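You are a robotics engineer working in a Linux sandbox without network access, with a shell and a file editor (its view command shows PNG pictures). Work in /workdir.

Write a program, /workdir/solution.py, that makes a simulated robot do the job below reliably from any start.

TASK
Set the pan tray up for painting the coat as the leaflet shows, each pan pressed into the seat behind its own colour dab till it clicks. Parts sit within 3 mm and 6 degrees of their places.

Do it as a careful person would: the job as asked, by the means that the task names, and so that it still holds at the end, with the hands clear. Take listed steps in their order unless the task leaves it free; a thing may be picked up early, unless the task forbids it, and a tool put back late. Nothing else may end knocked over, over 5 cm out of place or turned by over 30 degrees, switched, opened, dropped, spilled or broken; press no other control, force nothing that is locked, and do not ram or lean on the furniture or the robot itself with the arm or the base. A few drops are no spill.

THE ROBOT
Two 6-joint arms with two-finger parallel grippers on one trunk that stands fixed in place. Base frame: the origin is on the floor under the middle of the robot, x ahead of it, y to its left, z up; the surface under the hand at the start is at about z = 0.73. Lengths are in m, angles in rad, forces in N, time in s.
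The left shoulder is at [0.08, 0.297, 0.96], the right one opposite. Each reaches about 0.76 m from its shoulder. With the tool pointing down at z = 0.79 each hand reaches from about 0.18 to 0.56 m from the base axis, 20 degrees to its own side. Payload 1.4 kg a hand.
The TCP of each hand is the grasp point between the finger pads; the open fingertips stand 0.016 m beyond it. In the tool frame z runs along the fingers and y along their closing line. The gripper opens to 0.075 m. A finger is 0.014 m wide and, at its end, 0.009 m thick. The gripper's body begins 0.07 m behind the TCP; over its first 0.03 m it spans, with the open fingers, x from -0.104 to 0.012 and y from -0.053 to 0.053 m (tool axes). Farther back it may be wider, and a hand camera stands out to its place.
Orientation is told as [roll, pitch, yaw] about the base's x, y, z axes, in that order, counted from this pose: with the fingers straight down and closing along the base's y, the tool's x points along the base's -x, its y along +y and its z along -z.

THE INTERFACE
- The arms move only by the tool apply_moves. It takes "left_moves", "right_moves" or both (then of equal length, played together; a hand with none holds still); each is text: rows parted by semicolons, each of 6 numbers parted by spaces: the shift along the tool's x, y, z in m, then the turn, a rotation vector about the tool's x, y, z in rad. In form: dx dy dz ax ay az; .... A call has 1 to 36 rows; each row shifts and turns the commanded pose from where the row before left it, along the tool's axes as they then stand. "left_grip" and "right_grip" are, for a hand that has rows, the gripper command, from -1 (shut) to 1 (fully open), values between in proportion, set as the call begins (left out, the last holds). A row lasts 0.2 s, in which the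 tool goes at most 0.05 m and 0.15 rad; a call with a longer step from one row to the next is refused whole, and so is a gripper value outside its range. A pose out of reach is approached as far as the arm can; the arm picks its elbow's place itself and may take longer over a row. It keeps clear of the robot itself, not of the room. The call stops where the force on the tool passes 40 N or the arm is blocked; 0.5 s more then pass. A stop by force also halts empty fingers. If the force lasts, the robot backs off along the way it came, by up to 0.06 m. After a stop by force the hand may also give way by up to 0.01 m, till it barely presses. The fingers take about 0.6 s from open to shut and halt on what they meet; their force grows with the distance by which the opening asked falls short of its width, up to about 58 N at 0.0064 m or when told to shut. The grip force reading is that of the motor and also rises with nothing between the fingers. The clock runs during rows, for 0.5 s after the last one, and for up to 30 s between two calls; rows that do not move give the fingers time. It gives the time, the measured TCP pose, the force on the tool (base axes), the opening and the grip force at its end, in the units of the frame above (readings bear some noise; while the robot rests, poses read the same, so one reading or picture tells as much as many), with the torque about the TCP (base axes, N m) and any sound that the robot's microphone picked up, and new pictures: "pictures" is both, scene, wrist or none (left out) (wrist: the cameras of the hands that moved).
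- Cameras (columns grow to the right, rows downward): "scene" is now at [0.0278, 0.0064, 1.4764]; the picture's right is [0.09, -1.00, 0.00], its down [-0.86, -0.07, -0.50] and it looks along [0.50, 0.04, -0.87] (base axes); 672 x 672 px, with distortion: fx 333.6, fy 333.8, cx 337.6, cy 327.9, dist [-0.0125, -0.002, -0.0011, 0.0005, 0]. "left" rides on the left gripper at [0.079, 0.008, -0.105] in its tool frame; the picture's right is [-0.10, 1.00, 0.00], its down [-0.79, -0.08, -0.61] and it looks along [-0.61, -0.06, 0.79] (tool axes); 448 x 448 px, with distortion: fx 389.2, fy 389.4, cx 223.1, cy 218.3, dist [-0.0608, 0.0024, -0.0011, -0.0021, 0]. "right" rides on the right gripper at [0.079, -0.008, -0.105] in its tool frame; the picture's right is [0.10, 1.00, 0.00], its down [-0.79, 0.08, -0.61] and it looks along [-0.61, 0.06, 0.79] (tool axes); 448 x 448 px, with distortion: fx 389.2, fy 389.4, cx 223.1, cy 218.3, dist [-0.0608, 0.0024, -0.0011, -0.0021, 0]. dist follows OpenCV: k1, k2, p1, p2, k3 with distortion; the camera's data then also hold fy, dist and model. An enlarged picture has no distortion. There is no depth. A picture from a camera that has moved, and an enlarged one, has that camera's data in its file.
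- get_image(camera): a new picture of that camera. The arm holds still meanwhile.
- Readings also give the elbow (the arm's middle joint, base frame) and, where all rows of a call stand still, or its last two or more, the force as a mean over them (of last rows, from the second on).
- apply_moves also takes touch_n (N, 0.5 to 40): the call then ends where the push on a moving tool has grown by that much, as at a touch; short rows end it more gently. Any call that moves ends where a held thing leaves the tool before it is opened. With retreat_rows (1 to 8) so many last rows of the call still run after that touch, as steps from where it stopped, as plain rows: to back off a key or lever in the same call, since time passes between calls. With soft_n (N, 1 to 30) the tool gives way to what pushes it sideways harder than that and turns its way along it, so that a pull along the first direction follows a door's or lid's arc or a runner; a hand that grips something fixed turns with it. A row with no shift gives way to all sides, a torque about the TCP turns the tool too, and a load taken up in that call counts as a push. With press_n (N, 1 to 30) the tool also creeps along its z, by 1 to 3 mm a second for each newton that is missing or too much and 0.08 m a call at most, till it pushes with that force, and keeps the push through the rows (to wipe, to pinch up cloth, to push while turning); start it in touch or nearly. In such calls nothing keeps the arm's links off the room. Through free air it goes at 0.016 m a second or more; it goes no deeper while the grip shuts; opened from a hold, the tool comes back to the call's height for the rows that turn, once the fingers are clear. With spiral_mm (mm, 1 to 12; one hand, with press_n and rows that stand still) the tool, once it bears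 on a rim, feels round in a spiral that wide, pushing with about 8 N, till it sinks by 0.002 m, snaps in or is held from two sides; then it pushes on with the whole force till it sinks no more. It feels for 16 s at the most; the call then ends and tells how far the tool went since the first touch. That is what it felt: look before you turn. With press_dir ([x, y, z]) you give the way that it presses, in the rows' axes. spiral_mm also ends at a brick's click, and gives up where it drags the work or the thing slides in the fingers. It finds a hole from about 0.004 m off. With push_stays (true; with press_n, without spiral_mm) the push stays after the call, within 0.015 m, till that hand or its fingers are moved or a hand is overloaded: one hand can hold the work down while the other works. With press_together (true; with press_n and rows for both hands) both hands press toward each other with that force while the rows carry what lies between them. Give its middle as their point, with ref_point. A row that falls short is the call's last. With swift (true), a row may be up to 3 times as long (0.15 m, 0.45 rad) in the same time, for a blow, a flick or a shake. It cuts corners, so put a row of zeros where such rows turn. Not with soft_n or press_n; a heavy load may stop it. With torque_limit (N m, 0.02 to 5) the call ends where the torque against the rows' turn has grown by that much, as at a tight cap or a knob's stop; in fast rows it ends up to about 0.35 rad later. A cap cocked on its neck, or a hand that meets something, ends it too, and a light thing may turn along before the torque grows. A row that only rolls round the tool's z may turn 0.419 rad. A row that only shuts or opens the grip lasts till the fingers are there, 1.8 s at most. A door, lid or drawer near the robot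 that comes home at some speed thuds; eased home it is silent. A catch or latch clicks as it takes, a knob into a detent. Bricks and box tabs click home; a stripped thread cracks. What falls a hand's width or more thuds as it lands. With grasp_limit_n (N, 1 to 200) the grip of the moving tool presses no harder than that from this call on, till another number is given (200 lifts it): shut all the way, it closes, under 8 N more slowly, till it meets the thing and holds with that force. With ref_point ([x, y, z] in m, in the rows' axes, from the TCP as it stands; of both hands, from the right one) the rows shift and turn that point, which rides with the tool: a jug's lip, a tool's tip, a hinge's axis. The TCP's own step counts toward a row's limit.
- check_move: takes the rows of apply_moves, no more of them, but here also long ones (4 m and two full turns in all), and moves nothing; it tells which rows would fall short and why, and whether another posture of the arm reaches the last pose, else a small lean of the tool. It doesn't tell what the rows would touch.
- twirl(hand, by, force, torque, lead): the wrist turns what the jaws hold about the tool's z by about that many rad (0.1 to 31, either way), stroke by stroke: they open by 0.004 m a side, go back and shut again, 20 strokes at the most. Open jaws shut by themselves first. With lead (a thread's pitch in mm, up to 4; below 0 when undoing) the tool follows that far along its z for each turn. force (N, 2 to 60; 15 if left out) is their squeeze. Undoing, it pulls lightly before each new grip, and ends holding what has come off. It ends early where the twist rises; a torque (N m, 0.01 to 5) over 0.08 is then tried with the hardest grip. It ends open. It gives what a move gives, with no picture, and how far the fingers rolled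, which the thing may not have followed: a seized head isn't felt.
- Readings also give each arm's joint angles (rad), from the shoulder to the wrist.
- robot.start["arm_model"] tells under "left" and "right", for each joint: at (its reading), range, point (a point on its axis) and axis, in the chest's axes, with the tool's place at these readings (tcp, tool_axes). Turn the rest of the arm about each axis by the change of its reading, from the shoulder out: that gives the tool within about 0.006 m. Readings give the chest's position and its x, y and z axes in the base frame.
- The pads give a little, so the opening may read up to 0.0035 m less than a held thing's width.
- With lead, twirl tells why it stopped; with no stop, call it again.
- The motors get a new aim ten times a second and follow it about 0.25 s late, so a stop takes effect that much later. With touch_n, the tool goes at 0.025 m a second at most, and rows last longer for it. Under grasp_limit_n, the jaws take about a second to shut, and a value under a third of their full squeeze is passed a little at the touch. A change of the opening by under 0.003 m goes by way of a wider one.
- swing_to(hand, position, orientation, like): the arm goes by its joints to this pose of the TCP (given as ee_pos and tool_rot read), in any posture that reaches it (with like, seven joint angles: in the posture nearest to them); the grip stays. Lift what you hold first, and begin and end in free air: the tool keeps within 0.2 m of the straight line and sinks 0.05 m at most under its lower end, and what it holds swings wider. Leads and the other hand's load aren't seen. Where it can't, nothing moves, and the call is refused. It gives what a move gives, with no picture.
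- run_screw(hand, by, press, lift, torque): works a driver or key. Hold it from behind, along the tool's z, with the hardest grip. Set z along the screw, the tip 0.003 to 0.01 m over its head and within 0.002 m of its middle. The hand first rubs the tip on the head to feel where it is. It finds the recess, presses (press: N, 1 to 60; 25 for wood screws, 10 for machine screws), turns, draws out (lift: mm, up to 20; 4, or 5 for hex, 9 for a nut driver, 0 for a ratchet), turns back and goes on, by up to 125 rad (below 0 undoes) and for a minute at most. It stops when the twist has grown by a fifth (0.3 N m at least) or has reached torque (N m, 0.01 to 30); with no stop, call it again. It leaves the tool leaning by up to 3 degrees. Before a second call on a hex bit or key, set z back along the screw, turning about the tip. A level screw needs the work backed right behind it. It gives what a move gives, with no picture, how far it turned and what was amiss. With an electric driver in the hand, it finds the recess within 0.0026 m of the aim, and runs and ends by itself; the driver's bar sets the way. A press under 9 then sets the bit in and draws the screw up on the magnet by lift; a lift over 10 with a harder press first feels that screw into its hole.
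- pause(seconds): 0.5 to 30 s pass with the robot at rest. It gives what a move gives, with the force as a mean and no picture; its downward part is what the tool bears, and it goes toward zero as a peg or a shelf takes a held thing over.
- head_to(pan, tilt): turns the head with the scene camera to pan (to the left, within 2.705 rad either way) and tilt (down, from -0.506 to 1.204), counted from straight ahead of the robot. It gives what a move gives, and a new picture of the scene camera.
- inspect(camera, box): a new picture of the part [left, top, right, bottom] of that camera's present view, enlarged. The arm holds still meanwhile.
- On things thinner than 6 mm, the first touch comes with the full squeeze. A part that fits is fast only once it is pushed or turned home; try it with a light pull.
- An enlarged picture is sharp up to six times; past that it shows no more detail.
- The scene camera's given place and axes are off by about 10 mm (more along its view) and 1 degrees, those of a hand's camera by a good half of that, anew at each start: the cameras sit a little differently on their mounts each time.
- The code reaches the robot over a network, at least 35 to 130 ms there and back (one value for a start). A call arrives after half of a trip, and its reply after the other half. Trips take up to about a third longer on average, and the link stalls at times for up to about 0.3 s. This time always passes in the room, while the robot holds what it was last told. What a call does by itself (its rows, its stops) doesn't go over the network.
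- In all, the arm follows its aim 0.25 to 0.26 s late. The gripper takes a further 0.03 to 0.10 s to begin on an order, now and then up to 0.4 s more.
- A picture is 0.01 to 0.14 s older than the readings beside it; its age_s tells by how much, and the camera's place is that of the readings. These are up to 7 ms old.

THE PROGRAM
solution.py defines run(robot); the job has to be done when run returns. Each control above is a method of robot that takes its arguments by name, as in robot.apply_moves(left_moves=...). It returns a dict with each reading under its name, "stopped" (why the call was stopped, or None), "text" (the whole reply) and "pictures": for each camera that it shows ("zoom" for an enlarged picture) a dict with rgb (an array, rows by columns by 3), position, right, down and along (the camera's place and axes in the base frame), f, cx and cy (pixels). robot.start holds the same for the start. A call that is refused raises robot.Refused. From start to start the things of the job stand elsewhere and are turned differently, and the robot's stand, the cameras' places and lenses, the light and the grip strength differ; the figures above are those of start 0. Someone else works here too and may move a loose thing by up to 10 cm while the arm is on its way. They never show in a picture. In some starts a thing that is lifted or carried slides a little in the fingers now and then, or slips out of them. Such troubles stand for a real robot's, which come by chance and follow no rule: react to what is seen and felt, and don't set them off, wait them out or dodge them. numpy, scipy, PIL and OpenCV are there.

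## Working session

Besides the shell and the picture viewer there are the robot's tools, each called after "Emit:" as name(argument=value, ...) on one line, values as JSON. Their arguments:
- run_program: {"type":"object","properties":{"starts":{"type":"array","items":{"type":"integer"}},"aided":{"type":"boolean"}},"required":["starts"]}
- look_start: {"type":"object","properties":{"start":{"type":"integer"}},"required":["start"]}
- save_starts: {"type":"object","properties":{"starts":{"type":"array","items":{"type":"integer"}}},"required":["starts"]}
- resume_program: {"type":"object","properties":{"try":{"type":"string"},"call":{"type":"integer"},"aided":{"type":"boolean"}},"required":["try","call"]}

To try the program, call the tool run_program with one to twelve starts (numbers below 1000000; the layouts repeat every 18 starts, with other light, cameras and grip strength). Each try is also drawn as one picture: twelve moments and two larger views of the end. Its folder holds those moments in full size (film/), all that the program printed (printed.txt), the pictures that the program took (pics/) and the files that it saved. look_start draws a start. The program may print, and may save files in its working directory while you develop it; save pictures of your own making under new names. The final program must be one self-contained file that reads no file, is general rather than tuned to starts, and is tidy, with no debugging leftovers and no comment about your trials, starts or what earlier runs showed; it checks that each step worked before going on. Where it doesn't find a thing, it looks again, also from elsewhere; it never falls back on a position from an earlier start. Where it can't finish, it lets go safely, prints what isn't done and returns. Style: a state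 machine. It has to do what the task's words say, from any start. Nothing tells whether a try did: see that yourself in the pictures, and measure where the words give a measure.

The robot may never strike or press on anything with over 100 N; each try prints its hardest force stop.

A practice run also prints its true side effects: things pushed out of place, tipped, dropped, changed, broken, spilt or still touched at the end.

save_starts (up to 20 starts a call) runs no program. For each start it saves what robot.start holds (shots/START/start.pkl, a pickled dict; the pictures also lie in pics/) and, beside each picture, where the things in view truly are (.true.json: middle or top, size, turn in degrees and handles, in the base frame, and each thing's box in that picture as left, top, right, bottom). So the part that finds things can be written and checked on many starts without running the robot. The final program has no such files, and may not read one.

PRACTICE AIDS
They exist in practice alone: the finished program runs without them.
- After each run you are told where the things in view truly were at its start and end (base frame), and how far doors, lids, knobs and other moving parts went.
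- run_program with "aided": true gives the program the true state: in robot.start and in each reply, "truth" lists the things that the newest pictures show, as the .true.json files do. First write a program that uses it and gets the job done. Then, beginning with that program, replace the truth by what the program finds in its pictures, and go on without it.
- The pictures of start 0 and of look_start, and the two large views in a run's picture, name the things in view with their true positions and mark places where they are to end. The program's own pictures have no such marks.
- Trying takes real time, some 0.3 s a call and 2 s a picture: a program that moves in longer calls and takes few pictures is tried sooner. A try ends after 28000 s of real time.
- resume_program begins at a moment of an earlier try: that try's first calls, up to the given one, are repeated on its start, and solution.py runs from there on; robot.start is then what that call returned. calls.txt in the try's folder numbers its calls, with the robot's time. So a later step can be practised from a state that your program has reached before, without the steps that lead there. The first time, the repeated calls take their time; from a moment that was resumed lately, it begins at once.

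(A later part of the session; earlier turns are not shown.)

```bash
cd /workdir; cat src/p4_*.py
```

```text
# ------------------------------------------------------------------------------- the work place

TIPS = np.array([pose()] + [pose(turn=axis * angle) for axis in circle((0, 0, 0), 1, 12) for angle in range(4, 33, 4)])


class Part:
    """A loose thing: how it looks, where it lies (T, None while unknown) and where it belongs."""

    def __init__(self, name, shape, tone, seat, depth):
        self.name, self.shape, self.tone = name, shape, np.array(tone)
        self.look = BLANK_PAN if shape is PAN and unlike(self.tone, np.array(WHITE)) < 1.5 else shape
        self.seat = seat                    # its place in the tray's frame
        self.goal = None                    # and in the world
        self.depth = depth                  # how far it sinks past the rim of its seat
        self.bulk = shape.bulk() * ((1, 0, 1) if shape is BRUSH else 1)
        self.T = None
        self.home = False
        self.clicked = self.fast = False    # a pan: whether it has clicked in, and no catch has let go since
        self.crooked = 0                    # how far it looked turned from its goal
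        self.tries = self.relays = 0
        self.failed = []                    # (arm, tool pose) of the holds that did not work
        self.sought = []                    # the places where a hand's camera did not find it
        self.post = None                    # (arm, tool pose) from which it was seen in its seat

    def off_goal(self, T):
        """The least shift and turn that take a pose of the part to its goal."""
        return gap(T, likest(self.shape, self.goal, T))

    def sits(self, T, leeway=1):
        """Whether a pose of the part is that in its seat, as near as a camera tells."""
        off = self.off_goal(T) / leeway
        return norm(off[:2]) < 1.8 and abs(off[2]) < 2.8 and norm(off[3:]) < 3.8


def likest(shape, T, other):
    """Among the poses that look the same as T, the one turned least from another."""
    if shape.round or shape is BRUSH:
        turn = (inv(T) @ other)[:3, :3]
        a, b = (0, 1) if shape.round else (1, 2)
        return T @ spin(shape.axis, np.degrees(np.arctan2(turn[b, a] - turn[a, b], turn[a, a] + turn[b, b])))
    return max((T @ same for same in shape.same), key=lambda S: np.sum(S[:3, :3] * other[:3, :3]))


def levelled(shape, T):
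    """The nearest pose in which a shape lies flat."""
    if shape is BRUSH:
        return pose(T[:3, 3], Z * np.degrees(np.arctan2(T[1, 0], T[0, 0])))
    up = T[2, :3]
    if shape.round:
        flat = Z * np.sign(up[2]) if abs(up[2]) > 0.7 else up * (1, 1, 0)
    else:
        flat = np.where(abs(up) == abs(up).max(), up, 0)
    turn = Rotation.align_vectors([Z], [T[:3, :3] @ flat / norm(flat)])[0]
    return pose(T[:3, 3], turn.as_matrix() @ T[:3, :3])


def attitudes(shape, tumbled):
    """The turns in which a search tries a shape."""
    if shape is BRUSH:
        return [] if tumbled else [spin(Z, yaw) for yaw in range(2, 362, 4)]
    if shape.round and not tumbled:
        return [pose()] + [spin(Z, yaw) @ spin(X, 20) for yaw in range(0, 360, 45)]
    return [spin(Z, yaw) @ stance for stance in (shape.stances[1:] if tumbled else shape.stances[:1])
            for yaw in range(0, 360 if abs(stance[2, 2]) < 0.5 else 1 if shape.round else 180, 15)]


class World:
    """The tray, the leaflet and the parts, as the cameras have found them."""

    def __init__(self, tray, leaflet, dabs):
        self.mat, self.tray, self.leaflet = tray, None, leaflet

        def part(name, shape, tone, place, floor, depth, yaw=0):
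            return Part(name, shape, tone, pose((*place, floor + shape.half[2]), Z * yaw), depth)

        self.parts = [part(f"pan {k % 5 + 1} of the {('back', 'front')[k // 5]} row", PAN, dab, seat, PLATE, 3.5)
                      for k, (seat, dab) in enumerate(zip(SEATS, dabs))]
        self.parts += [part(f"{name} dipper", DIPPER, STEEL, ring, PLATE, 4.7)
                       for name, ring in zip(("back", "front"), RINGS)]
        self.rest = part("brush rest", REST, BLACK, SLOT, PLATE, 5.6)
        self.parts += [part("mixing dish", DISH, TEAL, RINGS[2], PLATE, 4.7), self.rest]
        self.parts += [part(f"{name} brush", BRUSH, tone, (SLOT[0] + side * NOTCH, BRUSH_MIDDLE),
                            PLATE + NOTCH_FLOOR, 5, 90)
                       for name, tone, side in (("blue", BLUE, 1), ("yellow", YELLOW, -1))]
        self.put_tray(tray)

    def put_tray(self, tray):
        """Notes where the tray is, with the seats and what sits in them."""
        self.tray = tray
        for part in self.parts:
            part.goal = tray @ part.seat
            if part.home:
                part.T = part.goal

    def floor(self, points):
        """The height of the table, the mat or the tray under some points."""
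        heights = np.full(len(points), -MAT_THICKNESS)
        for frame, blocks in ((self.mat, ON_MAT), (self.tray, ON_TRAY)):
            x, y, _ = apply(inv(frame), points).T
            for middle_x, middle_y, half_x, half_y, top in blocks:
                heights[(abs(x - middle_x) <= half_x) & (abs(y - middle_y) <= half_y) & (heights < top)] = top
        return MAT_TOP + heights

    def obstacles(self, but=None):
        """All that a hand must keep clear of, as (pose, half size, whether round); table and mat come first."""
        found = [(frame @ pose((x, y, top - 50)), (half_x, half_y, 50), False)
                 for frame, blocks in ((self.mat, ON_MAT + POSTS), (self.tray, ON_TRAY))
                 for x, y, half_x, half_y, top in blocks]
        found += [(part.T, part.shape.half, part.shape.round)
                  for part in self.parts if part is not but and part.T is not None]
        found += [(self.leaflet @ pose((30, 0, 150)), (35, 215, 160), False),
                  (self.mat @ pose((430, 740, 200)), (300, 300, 600), False),       # the shelf
                  (pose((0, 0, 825)), (ROBOT_FRONT, 430, 17), False)]
        return found + [(pose((60, y, 930)), (62, 62, 90), True) for y in (-300, 300)]

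    def misfit(self, view, part, T):
        """How little the colour seen at a pose is that of the part."""
        spots = apply(T, part.shape.skin)
        spots = spots[view.shows(spots)]
        if len(spots) < 3:
            return 1.0
        tone, eye = view.tones(view.colour(spots)), view.camera[:3, 3] - T[:3, 3]
        if part.shape is PAN and eye @ T[:3, 2] < 0.13 * norm(eye):         # its paint does not show
            return 0.7 + unlike(tone, np.array(WHITE) - (0.3, 0, 0, 0)) / 2
        return unlike(tone, part.tone)

    def rise(self, part, T, footprint=1.0):
        """How far a pose, or each of a stack, must go up for the part to just touch what is under it."""
        under, points = apply(T, footprint * part.bulk), apply(T, part.bulk)
        return (self.floor(under.reshape(-1, 3)).reshape(under.shape[:-1]) - points[..., 2]).max(-1)

    def uneven(self, part, T):
        """Whether a part at this pose lies on or near a step, where it may be tipped."""
        return np.ptp(self.floor(apply(T, 1.2 * part.bulk))) > 0

    def on_tray(self, T):
        return (abs((inv(self.tray) @ T)[:2, 3]) < TRAY.half[:2] + 10).all()

    def laid(self, part, T):
        """A pose put down on what is under it, and levelled unless it is plainly tipped."""
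        flat = levelled(part.shape, T)
        T = flat if part.shape is BRUSH or norm(gap(T, flat)[3:]) < 6 else T
        return raised(T, self.rise(part, T, 0.85))

    def settle(self, view, part, T, thorough):
        """Fits a pose near T in which the part lies level or tipped over an edge: (pose, support)."""
        results = []
        for tipping in (False, True):
            S, sight = T, T[:3, 3] - view.camera[:3, 3]
            for reaches in ((4, 3, 2), (2, 1.5)):
                S = levelled(part.shape, S)
                if tipping:
                    tips = pose(S[:3, 3]) @ TIPS @ pose(turn=S[:3, :3])
                    S = tips[self.rise(part, tips).argmin()]
                footprint = 1 if tipping or part.shape is BRUSH else 0.2
                for _ in range(3):
                    S = pose(0.8 * sight * self.rise(part, S, footprint) / sight[2]) @ S
                lean = 3 if tipping else 0.3
                spread = (4, 4, 0.7, lean, lean, 8)
                S, support, _ = fit([view], part.shape, S, spread, reaches=reaches)
            if thorough:
                S, support, _ = locate(view, part.shape, S, spread)
            results.append((S, support - 0.03 * max(self.rise(part, S, 0.75) - 2, 0)))
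            if part.shape is BRUSH or support < 0.3 or not self.uneven(part, S):
                break
        return max(results, key=lambda result: result[1])

    def sightings(self, view, parts, tumbled):
        """Places in a picture where one of these parts, all of one shape, may lie."""
        shape = parts[0].shape
        tones = [part.tone for part in parts] + ([np.array(WHITE)] if tumbled and shape is PAN else [])
        seen = view.tones(halved(view.smooth))
        tint = np.max([np.exp(-unlike(seen, tone) ** 2 / 2) for tone in tones], axis=0).astype(np.float32) * view.open
        tinted = cv2.erode(tint, np.ones((2, 2))) > 0.5
        turns = [raised(turn, -apply(turn, parts[0].bulk)[:, 2].min()) for turn in attitudes(shape, tumbled)]
        rough = []
        for x, y in itertools.product(range(-150, 400, 150), range(-680, 400, 150)):
            tile = self.mat @ pose((x, y, 0))
            pixels = view.project(apply(tile, corners((-70, -70, 0), (70, 70, 20))))
            (left, top), (right, bottom) = np.clip([pixels.min(0), pixels.max(0)], 0, view.size).astype(int) // 2
            if tinted[top:bottom, left:right].any():
                for turn in turns:
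                    rough += slide(view, shape, tile @ turn, 90, 0, tint, 1 + len(parts) // 2)
        chosen = []
        for _, T in sorted(rough, key=lambda pair: -pair[0]):
            close = sum(norm(T[:3, 3] - other[:3, 3]) < 14 for other in chosen)
            if close < 3 and self.on_table(T):
                chosen.append(T)
                if len(chosen) == 3 * len(parts) + 8:
                    break

        def rated(T, thorough):
            T, support = self.settle(view, parts[0], T, thorough)
            merit = slide(view, shape, T, 0, 0, tint)[0][0]
            return (0.6 * support + 0.7 * merit) * min(1, view.share(shape, T) + 0.2), view, T

        found = [rated(slide(view, shape, T, 6, 0, tint)[0][1], False) for T in chosen]
        best = []
        for quality, _, T in sorted(found, key=lambda item: -item[0]):
            new = all(norm(gap(likest(shape, T, other), other)) > 10 for other in best)
            if new and quality > 0.45 and min(self.misfit(view, part, T) for part in parts) < 3:
                best.append(T)
        return found + [rated(T, True) for T in best[:len(parts) + 2]]

    def on_table(self, T):
        x, y, _ = (inv(self.mat) @ T)[:3, 3]
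        behind, along, _ = (inv(self.leaflet) @ T)[:3, 3]
        return -230 < x < 480 and y < 440 and not (behind > -8 and abs(along) < 225 + behind / 2)

    def follow_tray(self, views):
        """Finds the tray again, in case that it has been shifted."""
        tries = [self.tray] + [T for yaw in range(-20, 21, 4) for _, T in slide(views[0], TRAY, self.tray @ spin(Z, yaw), 120, 0)]
        T, support, _ = max((fit(views, TRAY, T, (5, 5, 0.01, 0.01, 0.01, 3)) for T in tries), key=lambda result: result[1])
        if support > 0.5 and norm(gap(self.tray, T)) > 1.5:
            self.put_tray(pose((*T[:2, 3], MAT_TOP), Z * gap(pose(), T)[5]))

    def search(self, views):
        """Looks all over the pictures for the parts whose place is not known."""
        known = [(part.shape, part.T) for part in self.parts if part.T is not None]
        for view, thing in itertools.product(views, [(TRAY, self.tray), (MAT, self.mat), (STANDS, self.mat)] + known):
            view.erase(*thing)
        pans, dippers, others = self.parts[:10], self.parts[10:12], self.parts[12:]
        for group in [pans] + [[part] for part in others] + [dippers]:
            missing = [part for part in group if part.T is None]
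            ways = (False, True) if any(part.tries for part in missing) else (False,) if missing else ()
            found = [item for view in views for tumbled in ways for item in self.sightings(view, missing, tumbled)]
            for enough in (0.72, 0.52):
                self.assign(views, [part for part in missing if part.T is None], found, enough)

    def track(self, views, part):
        """Checks that a part is still at its last place. One that was in its seat is only doubted."""
        views = [view for view in views if view.shows(apply(part.T, part.bulk)).all()]
        for view in views:
            view.hide([(other.T, other.shape) for other in self.parts if other is not part and other.T is not None])
            look = part.look.sunk(part.depth) if part.home else part.look
            T, support, _ = locate(view, look, part.T, (4, 4, 0.3, 1, 1, 3), enough=0.7)
            there = support > SURE and self.misfit(view, part, T) < 2.3
            view.hide([])
            if there and part.home:
                part.home = norm(part.off_goal(T)[:2]) < 2.5
            elif there:
                part.T = T
            if there:
                return
        if views:
            part.T, part.home = part.T if part.post else None, False

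    def assign(self, views, parts, found, enough):
        """Gives each part the sighting that suits it best."""
        taken = [part.T for part in self.parts if part.T is not None]
        distinct = []
        for quality, view, T in sorted(found, key=lambda item: -item[0]):
            suits = [quality - 0.03 * self.misfit(view, part, T) ** 2
                     - 0.1 * sum(norm(T[:2, 3] - place) < 15 for place in part.sought) for part in parts]
            if max(suits, default=0) > enough and all(norm(T[:3, 3] - other[:3, 3]) > 15 for other in taken):
                taken.append(T)
                distinct.append((suits, T))
        worth = np.array([suits for suits, _ in distinct]).reshape(len(distinct), len(parts)) - enough
        for row, column in zip(*linear_sum_assignment(np.maximum(worth, 0), maximize=True)):
            if worth[row, column] > 0:
                parts[column].T = distinct[row][1]
                for view in views:
                    view.erase(parts[column].shape, parts[column].T)


def find_tray(view):
    """The tray's rough pose from a picture of the whole table, or None."""
    rough = [pair for x in (350, 500) for y in (-100, 50, 200) for yaw in (-8, -4, 0, 4, 8)
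             for pair in slide(view, TRAY_ON_MAT, pose((x, y, MAT_TOP), Z * yaw), 100, 0)]
    fits = [fit([view], TRAY_ON_MAT, T, (20, 20, 15, 1.5, 1.5, 4))
            for _, T in sorted(rough, key=lambda pair: -pair[0])[:5]]
    T, support, _ = max(fits, key=lambda result: result[1])
    return T if support > 0.45 else None


def refine_tray(views, rough):
    """The tray's pose from enlarged pictures, or None."""
    spread = (20, 20, 15, 1.5, 1.5, 2)
    starts = [T for yaw in (-3, 0, 3) for _, T in slide(views[0], TRAY, rough @ spin(Z, yaw), 80, 0)]
    T, support, _ = max((fit(views, TRAY, T, spread, reaches=(6, 4, 3, 2, 1.5, 1.5)) for T in starts),
                        key=lambda result: result[1])
    return T if support > SURE else None


def take_light(view, tray):
    """Notes the mat's colour in a picture."""
    spots = apply(tray, np.array([(x, y, 0) for x in range(-165, 160, 15) for y in range(-340, 341, 20)
                                  if abs(x) > 110 or abs(y) > 145]))
    spots = spots[view.shows(spots)]
    if len(spots) > 10:
        view.grey = view.colour(spots)


def find_mount(view, mount, opening):
    """The camera's pose in the tool frame, from the fingers in its picture, or None."""
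    hand, tool = hand_shape(opening), view.camera @ inv(mount)
    starts = [T for depth in range(-24, 25, 3) for _, T in slide(view, hand, pose(depth * view.camera[:3, 2]) @ tool, 24)]
    T, support, _ = max((fit([view], hand, T, (5, 5, 5, 0.6, 0.6, 0.6), tool, (8, 6, 4, 3, 2, 1.5)) for T in starts),
                        key=lambda result: result[1])
    return inv(T) @ view.camera if support > 0.8 else None


def find_leaflet(views, tray):
    rough = [pair for view in views for yaw in np.arange(-14, 15, 1.0)
             for pair in slide(view, LEAFLET, tray @ pose((220, 0, -MAT_THICKNESS), Z * yaw)
                               @ spin(Y, LEAFLET_SLANT), 90, 0, count=2)]
    starts = [T for _, T in sorted(rough, key=lambda pair: -pair[0]) if (inv(tray) @ T)[0, 3] > 175][:12]
    fits = [fit(views, LEAFLET, T, (10, 10, 0.3, 0.3, 2, 3)) for T in starts]
    return max(fits, key=lambda result: result[1])[0]


def read_dabs(view, tray):
    patch = np.array([(x - DAB_BEFORE_SEAT, y, PLATE) for x in (-1, 0, 1) for y in (-3, 0, 3, 6)])
    return [view.tones(view.colour(apply(tray, patch + (*seat, 0)))) for seat in SEATS]
```

```bash
cd /workdir; cat src/p5_*.py src/p6_*.py
```

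```text
# ---------------------------------------------------------------------------------- the arms

SHOULDER, WRIST, LONGEST = np.array([60.0, 300, 960]), np.array([-44, 0, -166.3]), 512.0
CAMERA = np.array([79.0, 8, -105])
DOWN = np.diag([-1.0, 1, -1])
OPEN = 75.0
STILL = "0 0 0 0 0 0"


class Trouble(Exception):
    """A step did not work."""


def posture(side, T):
    """For a tool pose, or a stack: the arm's swing, its wrist's place out and up, and the wrist's angles."""
    x, y, z = np.moveaxis(T[..., :3, :3], -2, 0)
    wrist = T[..., :3, 3] + T[..., :3, :3] @ WRIST - SHOULDER * (1, side, 1)
    swing = np.arctan2(wrist[..., 1:2], wrist[..., :1])
    ahead, aside = np.cos(swing) * x + np.sin(swing) * y, np.cos(swing) * y - np.sin(swing) * x
    pitch = np.arctan2(ahead[..., 2:], z[..., 2:]) % (2 * np.pi)
    first = np.cos(pitch) * ahead - np.sin(pitch) * z
    return np.concatenate([swing, norm(wrist[..., :2], axis=-1, keepdims=True) - 20 - 74 * np.sin(pitch),
                           wrist[..., 2:] - 74 * np.cos(pitch), pitch, -np.arcsin(aside[..., 2:].clip(-1, 1)),
                           np.arctan2(-first[..., 1:2], first[..., :1])], -1)


def tools_in(side, postures):
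    """The tool poses of a stack of postures."""
    swing, out, up, pitch, yaw, roll = postures.T
    radius = out + 20 + 74 * np.sin(pitch)
    T = np.tile(np.eye(4), (len(postures), 1, 1))
    T[:, :3, :3] = (Rotation.from_euler("ZYX", np.c_[swing, pitch, yaw])
                    * Rotation.from_rotvec(np.outer(roll, Z))).as_matrix()
    T[:, :3, 3] = (np.c_[radius * np.cos(swing), radius * np.sin(swing), up + 74 * np.cos(pitch)]
                   + SHOULDER * (1, side, 1) - T[:, :3, :3] @ WRIST)
    return T


def slack(postures):
    """How far postures are from the arm's nearest limit, in degrees or, for its stretch, in mm."""
    swing, out, up, pitch, yaw, roll = np.moveaxis(postures, -1, 0)
    stretch = np.hypot(out, up)
    bend = np.arccos(((stretch ** 2 - 264 ** 2 - 252.2 ** 2) / (2 * 264 * 252.2)).clip(-1, 1))
    shoulder = np.arctan2(out, up) - np.arctan2(252.2 * np.sin(bend), 264 + 252.2 * np.cos(bend))
    elbow = bend + 0.24
    left = [1.9 - abs(swing), 1.5 + shoulder, 3.0 - elbow, 1.53 - abs(pitch - shoulder - elbow),
            1.53 - abs(yaw), 2.05 - abs(roll)]
    return np.minimum(np.degrees(np.min(left, axis=0)), LONGEST - stretch)


def hand_cloud(opening):
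    """Points over the hand in the tool frame, each with the room that it asks for."""
    points = []
    for z in (16, 12, 8, 3, -3, -9, -15, -24, -34, -45, -57, -70):
        back, thick = np.interp(-z, (-16, -8, 15, 70), (-7, -9, -28, -80)), np.interp(-z, (15, 70), (9, 29))
        points += [(x, side * (opening / 2 + out), z, max(0, -z / 20)) for side in (1, -1) for out in (0, thick)
                   for x in np.linspace(back, 7 if z > 10 else 8.5, 4)]
    points += [(x, y, z, 9) for z, half in ((-72, 53), (-105, 70)) for y in np.linspace(-half, half, 7)
               for x in np.linspace(-102, 10, 6) if z > -100 or x in (-102, 10)]
    points += [(83, y, -110, 20) for y in (-8, 8)] + [(x, 0, -112, 22) for x in (30, 55)] + [(*WRIST, 50)]
    return np.array(points, float)


def clearance(obstacles, poses, cloud, enough):
    """For each of a stack of poses, how far the cloud that it carries stays from the obstacles, up to enough."""
    points = (poses[:, :3, :3] @ cloud[:, :3].T + poses[:, :3, 3:]).transpose(1, 2, 0).astype(np.float32)
    low, high = points.min(2) - cloud[:, 3] - enough, points.max(2) + cloud[:, 3] + enough
    least = np.full(len(poses), float(enough))
    for T, half, is_round in obstacles:
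        extent = abs(T[:3, :3]) @ half
        near = ((low.T < T[:3, 3] + extent) & (high.T > T[:3, 3] - extent)).all(1)
        if near.any():
            back = inv(T).astype(np.float32)
            local = abs(np.tensordot(back[:3, :3], points[:, near], 1) + back[:3, 3, None, None])
            if is_round:
                local[0], local[1] = np.hypot(local[0], local[1]), 0
            beyond = local - np.float32(half)[:, None, None]
            distance = np.sqrt((beyond.clip(0) ** 2).sum(0)) + beyond.max(0).clip(None, 0)
            least = np.minimum(least, (distance - cloud[near, 3:]).min(0))
    return least


class Arm:
    """One arm, with what its camera has taught about where the hand truly is."""

    def __init__(self, name, start, call):
        self.name, self.call = name, call
        self.side = 1 if name == "left" else -1
        self.fixes = []                     # (posture, shift and turn from the read wrist to the true one)
        self.opening = OPEN                 # as last ordered
        self.lead = np.zeros(6)             # how far small moves have put the command ahead of the tool
        self.note(start)
        told = inv(self.read) @ View(start["pictures"][name]).told
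        self.mount = pose(CAMERA * (1, self.side, 1), told[:3, :3])
        self.rest = pose((220, 450 * self.side, 980), DOWN)

    def note(self, reply):
        turn = Rotation.from_euler("xyz", reply[self.name + "_tool_rot"]).as_matrix()
        self.read = pose(1000 * np.array(reply[self.name + "_ee_pos"]), turn @ DOWN)
        self.width = 1000 * reply[self.name + "_width"]
        self.reply = reply

    def apart(self, T):
        """How far the arm's posture at a pose is from that of each fix."""
        postures = np.reshape([fix[0] for fix in self.fixes], (-1, 6))
        return norm((postures - posture(self.side, T)) / (1, 250, 250, 1, 1, 2), axis=1)

    def error(self, T):
        weights = 1 / (self.apart(T) ** 2 + 0.02 ** 2) ** 2
        return weights @ [fix[1] for fix in self.fixes] / weights.sum() if self.fixes else np.zeros(6)

    @property
    def tool(self):
        return self.true_for(self.read)

    def true_for(self, reading):
        return moved(reading @ pose(WRIST), self.error(reading)) @ pose(-WRIST)

    def reading_for(self, T):
        reading = T
        for _ in range(3):
            reading = moved(T @ pose(WRIST), -self.error(reading)) @ pose(-WRIST)
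        return reading

    def learn(self, tool):
        """Notes where the tool truly is now."""
        self.fixes = [fix for fix, apart in zip(self.fixes, self.apart(self.read)) if apart > 0.15]
        self.fixes.append((posture(self.side, self.read), gap(self.read @ pose(WRIST), tool @ pose(WRIST))))

    def leeway(self, tools):
        """How far true tool poses are from the arm's limits, and the camera from looking at the robot's plate."""
        shift = np.median([fix[1][:3] for fix in self.fixes], axis=0) if self.fixes else np.zeros(3)
        tools = pose(-shift) @ tools
        return np.minimum(slack(posture(self.side, tools)), (tools @ self.mount)[..., 0, 3] - ROBOT_FRONT + 4)

    def order(self, rows, opening=None):
        orders = {self.name + "_moves": ";".join(rows)}
        if opening is not None:
            orders[self.name + "_grip"] = float(2 * min(opening / OPEN, 1) - 1)
            self.opening = opening
        self.note(self.call("apply_moves", **orders))
        return self.reply

    def rows_through(self, readings, stride):
        rows, here = [], self.read
        for there in readings:
            step = gap(pose(), inv(here) @ there)
            count = int(max(norm(step[:3]) / stride, norm(step[3:]) / 7)) + 1
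            for k in range(count):
                shift = pose(turn=-step[3:] * k / count)[:3, :3] @ step[:3] / count
                rows.append(" ".join(f"{value:.6f}" for value in np.r_[shift / 1000, np.radians(step[3:] / count)]))
            here = there
        return rows

    def follow(self, path, stride=35, opening=None):
        """Takes the tool through a list of true poses."""
        rows = self.rows_through([self.reading_for(T) for T in path], stride)
        self.lead = np.zeros(6)
        for first in range(0, len(rows), 35):
            if self.order(rows[first:first + 35] + [STILL], opening)["stopped"]:
                raise Trouble(f"the {self.name} arm was stopped: {self.reply['stopped']}")
            opening = None

    def nudge(self, by):
        """A small move. What the soft joints leave undone of it adds to the command's lead."""
        before, lead = self.tool, self.lead
        self.follow([moved(before, by)], 10)
        self.lead = lead + by - gap(before, self.tool)

    def relax(self, left):
        """Takes the command's lead back till so much is left, so that the hand bears on little."""
        lead = norm(self.lead[:3])
        if lead > left + 2:
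            self.nudge((left / lead - 1) * self.lead)

    def lift(self, height):
        """Draws the hand straight up."""
        self.follow([moved(self.tool, np.r_[Z * height - self.lead[:3], -self.lead[3:]])], 8)

    def steer(self, T, across, upright):
        """Takes the tool to a nearby pose, and mends what the joints' friction leaves undone."""
        for step in range(14):
            miss = gap(self.tool, T)
            if norm(miss[:2]) < across and abs(miss[2]) < upright and norm(miss[3:]) < 1.2:
                return
            if norm(self.lead[:3]) > 18:
                break
            self.nudge(miss * (0.55 if norm(miss[:3]) < 5 else 0.9))
            across, upright = across + 0.03 * step, upright + 0.03 * step
        if norm(gap(self.tool, T)[:3]) > 4:
            raise Trouble(f"the {self.name} hand does not get to its aim")

    def sink(self, T, lead, force):
        """Lowers the tool along the plumb line of a pose till something clicks or bears it."""
        for _ in range(30):
            bears = -self.lead[2] > lead or self.reply[self.name + "_contact_force"][2] > force
            if bears or "snap" in str(self.reply.get("heard")):
                return
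            by = 0.55 * gap(self.tool, T)
            by[2] = -2.0 if self.lead[2] > -9 else -3.0
            self.nudge(by)

    def grip(self, opening):
        self.order([STILL], opening)

    def route(self, goal, obstacles, cloud, margin):
        """The lowest way that keeps a cloud of points clear, to a pose at or above a goal."""
        start, aim = self.read, self.reading_for(goal)
        ends = posture(self.side, np.array([start, aim]))
        turn = np.degrees(abs(ends[1] - ends[0])[[0, 3, 4, 5]].max())
        part = np.linspace(0, 1, int(max(norm(gap(start, aim)[:3]) / 22, turn / 6)) + 2)
        slope = start[2, 3] + part * (aim[2, 3] - start[2, 3])
        best = None
        for lift, pull in itertools.product(range(0, 161, 8), (0, 60, -50, 130)):
            postures = np.linspace(*ends, len(part))
            postures[:, 1] -= pull * np.sin(np.pi * part)
            postures[:, 2] += np.maximum(slope, slope.min() + lift) - tools_in(self.side, postures)[:, 2, 3]
            postures[:, 1] = np.minimum(postures[:, 1], np.sqrt(LONGEST ** 2 - postures[:, 2] ** 2))
            path = np.array([self.true_for(T) for T in tools_in(self.side, postures)])
            room = min(clearance(obstacles, path, cloud, margin).min(), margin + 2 + 2 * slack(postures)[1:].min())
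            if best is None or room > best[0] + 1:
                best = room, list(path)
            if room >= margin:
                break
        room, path = best
        if room < 0:
            raise Trouble(f"the {self.name} arm has no free way")
        lower = np.array([raised(goal, height) for height in np.linspace(path[-1][2, 3] - goal[2, 3], 0, 20)])
        clear = np.cumprod(clearance(obstacles, lower, cloud, margin) >= room).sum()
        return path + list(lower[1:clear][-1:])

    def see(self):
        return View(self.call("get_image", camera=self.name)["pictures"][self.name], self.tool @ self.mount)


# ---------------------------------------------------------------------------------- planning

PLAYS = (1.8, 2.8, 4, 6)                    # how far each finger may open to let go
PICK_PLAYS = np.array((7, 3.5, 2.2))        # and to get round a part
SEAT_WEIGHT, MAT_WEIGHT = 2.5, 0.5          # how much an awkward hand counts there
RELAY_COST = 4.0
PUSH_OPENING = 4.0
STRAINED = 9.0                              # a pick that costs more calls for the finer holds
# The part of a shape that the pads may bear on, and the axes along which they close, with a cost.
PINCHES = {PAN: (PAN.half, [(Y, 0), (X, 0.5)]), REST: (REST.half, [(Y, 0), (X, 1.5)]),
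           DIPPER: ((4, 19, 15), [(Y, 0)]), DISH: ((4, 26, 9), [(Y, 0)]), BRUSH: ((40, 5, 3), [(Y, 0)])}
# The tool's pose on a part and the width between the pads: once shut, and as the fingers go round it.
HOLD = np.dtype([("pose", float, (4, 4)), ("width", float), ("entry", float, (4, 4)), ("gape", float),
                 ("cost", float), ("skew", float), ("start", float, (4, 4)), ("play", float)])


@functools.cache
def holds_of(shape, fine):
    """The ways to pinch a shape. A scant pinch costs more; skew is how far it lies beside the middle."""
    face, axes = PINCHES[shape]
    pad = np.array([(x, 0, z) for x in np.arange(-6.5, 7) for z in np.arange(-7.5, 16)])
    grid = ((range(0, 360, 5), range(-8, 9, 4), range(-16, 10, 2)) if fine
            else (range(0, 360, 10), [0], np.arange(-6, 10, 1.25)))
    found = []
    for (axis, extra), angle, aside, depth in itertools.product(axes, *grid):
        H = spin(Z, 90 * axis[0]) @ spin(Y, angle) @ pose((aside, 0, depth - 16))
        touched = apply(H, pad)
        touched = touched[(abs(touched) <= face).all(1)]
        if len(touched) > 25:
            middle, width = touched.mean(0), 2 * shape.half @ axis
            cost = extra + 2 * np.log(250 / len(touched)) + norm(middle[:2]) / 8
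            # The thin brush rest may be met at a slant: it swivels as the pads close.
            for slant in (0, 13, -13, 26, -26) if fine and shape is REST and axis is Y and H[2, 2] < 0 else [0]:
                entry = pose(middle, Z * slant) @ pose(-middle) @ H
                found.append((H, width, entry, width + 0.8 * abs(slant), cost + abs(slant) / 4, norm(middle[:2]), pose(), 0))
    return np.array(found, HOLD)


class Leg:
    """One carry of a part: with this arm and hold, from one pose of the part to another."""

    def __init__(self, cost, arm, pick, end, last):
        self.cost, self.arm, self.pick, self.end, self.last = cost, arm, pick, end, last
        self.hold, self.width, self.entry, self.start, self.play = pick[["pose", "width", "entry", "start", "play"]][0]
        self.opening = min(pick["gape"][0] + 2 * self.play, OPEN)


def efforts(arm, part, holds, T, obstacles, play, entering=False):
    """For each hold of a part at a pose: its cost, and the look-alike pose that suits it best."""
    poses, widths = (holds["entry"], holds["gape"]) if entering else (holds["pose"], holds["width"])
    alike = T @ np.array(part.shape.same)
    tools = alike[:, None] @ poses
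    room = arm.leeway(tools).clip(-1)
    lean, eye = 180 - tilt(tools), tools[..., 2, :3] @ CAMERA
    cost = 10 * np.exp(-room / 6) + (lean / 25) ** 2 + ((90 - eye).clip(0) / 40) ** 2
    for tool in (tool for failed_arm, tool in part.failed if failed_arm is arm):
        near = norm(tools[..., :3, 3] - tool[:3, 3], axis=-1) < 25
        cost += 3 * near * (np.sum(tools[..., :3, :3] * tool[:3, :3], axis=(-2, -1)) > 2.95)
    cost[(room < 0) | (lean > 62) | (cost > cost.min(0) + 4)] = np.inf
    for width in np.unique(widths):
        live = np.isfinite(cost) & (widths == width)
        if live.any():
            clear = clearance(obstacles, tools[live], hand_cloud(width + 2 * play), 7).clip(0)
            cost[live] += np.where(clear > 0.8, 4 * np.exp(-clear / 1.5), np.inf)
    return cost.min(0), alike[cost.argmin(0)]


def cheapest(holds, count):
    return holds[np.argsort(holds["cost"])[:count]]


def picks(arm, part, obstacles, fine):
    """The holds with the cost of taking a part up by them, its look-alike pose and each finger's play."""
    holds = holds_of(part.shape, fine).copy()
    costs, starts = map(np.array, zip(*(efforts(arm, part, holds, part.T, obstacles, play, True) for play in PICK_PLAYS)))
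    costs += 14 / PICK_PLAYS[:, None] - 2
    choice = costs.argmin(0), np.arange(len(holds))
    holds["cost"] += costs[choice]
    holds["start"], holds["play"] = starts[choice], PICK_PLAYS[choice[0]]
    return cheapest(holds, 400)


def carrying(arm, part, holds, T, obstacles, last):
    """The cheapest carry to a pose by one of these holds."""
    cost, ends = efforts(arm, part, holds, T, obstacles, PLAYS[0] if last else PICK_PLAYS[0])
    totals = holds["cost"] + (SEAT_WEIGHT * cost + (holds["skew"] / 5) ** 2 if last else MAT_WEIGHT * cost)
    k = totals.argmin()
    return Leg(totals[k], arm, holds[[k]], ends[k], last)


def landings(world, part, obstacles, stance):
    """Poses of a part at roomy places on the mat, handy for both arms."""
    spots = np.array([world.mat @ pose((x, y, 0)) for x in range(-150, 136, 15) for y in range(-320, 321, 20)])
    standing = [(T, np.add(half, Z * 40), is_round) for T, half, is_round in obstacles[2:]]
    room = clearance(standing, spots, np.array([[0, 0, 0, part.shape.half.max()]]), 30)
    merit = room - 0.06 * norm(spots[:, :2, 3] - (380, 0), axis=1)
    chosen = []
    for k in np.argsort(-merit):
        if room[k] > 6 and len(chosen) < 7 and all(norm(spots[k] - other) > 60 for other in chosen):
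            chosen.append(spots[k])
    height = -apply(stance, part.bulk)[:, 2].min()
    yaws = range(0, 360 if stance[2, 2] < 0.5 or part.shape is BRUSH else 1 if part.shape.round else 180, 30)
    return [spot @ pose(Z * height, Z * yaw) @ stance for spot in chosen for yaw in yaws]


def plan_leg(world, arms, part):
    """The best next carry: home if one hold serves well for that, else to a spot on the mat."""
    obstacles = world.obstacles(but=part)
    for fine in (False, True):
        taking = {arm: picks(arm, part, obstacles, fine) for arm in arms}
        easiest = min(holds["cost"][0] for holds in taking.values())
        if easiest < STRAINED:
            break
    legs = [carrying(arm, part, holds, part.goal, obstacles, True) for arm, holds in taking.items()]
    seating = {arm: holds_of(part.shape, False).copy() for arm in arms}
    for arm, holds in seating.items():
        holds["cost"] += SEAT_WEIGHT * efforts(arm, part, holds, part.goal, obstacles, PLAYS[0])[0]
    detour = RELAY_COST + 2 * part.relays
    if min(leg.cost for leg in legs) > easiest + detour + min(holds["cost"].min() for holds in seating.values()):
        for T in landings(world, part, obstacles, pose()):
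            onward = min(((holds := cheapest(seating[arm], 100))["cost"]
                          + efforts(arm, part, holds, T, obstacles, PICK_PLAYS[0])[0]).min() for arm in arms)
            for arm, holds in taking.items():
                legs.append(carrying(arm, part, holds, T, obstacles, False))
                legs[-1].cost += detour + onward
    if tilt(part.T) > 135 and part.shape is not BRUSH:      # upside down: first onto its side
        legs = [carrying(arm, part, holds, T, obstacles, False) for arm, holds in taking.items()
                for T in landings(world, part, obstacles, part.shape.stances[1])]
    return best_of(legs)


def plan_put_down(world, part, leg, grip):
    """A carry that frees the hand of what it holds: to the mat, or else back to where it was."""
    obstacles, hold = world.obstacles(but=part), leg.pick.copy()
    hold["pose"] = inv(grip)
    legs = [carrying(leg.arm, part, hold, T, obstacles, False) for T in landings(world, part, obstacles, pose())]
    return best_of(legs) or Leg(0, leg.arm, hold, leg.start, False)


def plan_push(world, arm, part):
    """A tool pose with the lowest spot of the shut fingertips on the middle of a seated pan."""
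    pushes = np.zeros(22, HOLD)
    pushes["pose"] = [pose(Z * PAN.half[2], Z * yaw) @ spin(Y, 180 + lean) @ pose((7 * np.sign(lean), 0, -16))
                      for yaw in (0, 90) for lean in range(-50, 51, 10)]
    pushes["width"] = PUSH_OPENING
    leg = best_of([carrying(arm, part, pushes, part.goal, world.obstacles(but=part), True)])
    if leg is None:
        raise Trouble("the fingertips cannot get at it")
    return leg.end @ leg.hold


def best_of(legs):
    return min((leg for leg in legs if np.isfinite(leg.cost)), key=lambda leg: leg.cost, default=None)
```

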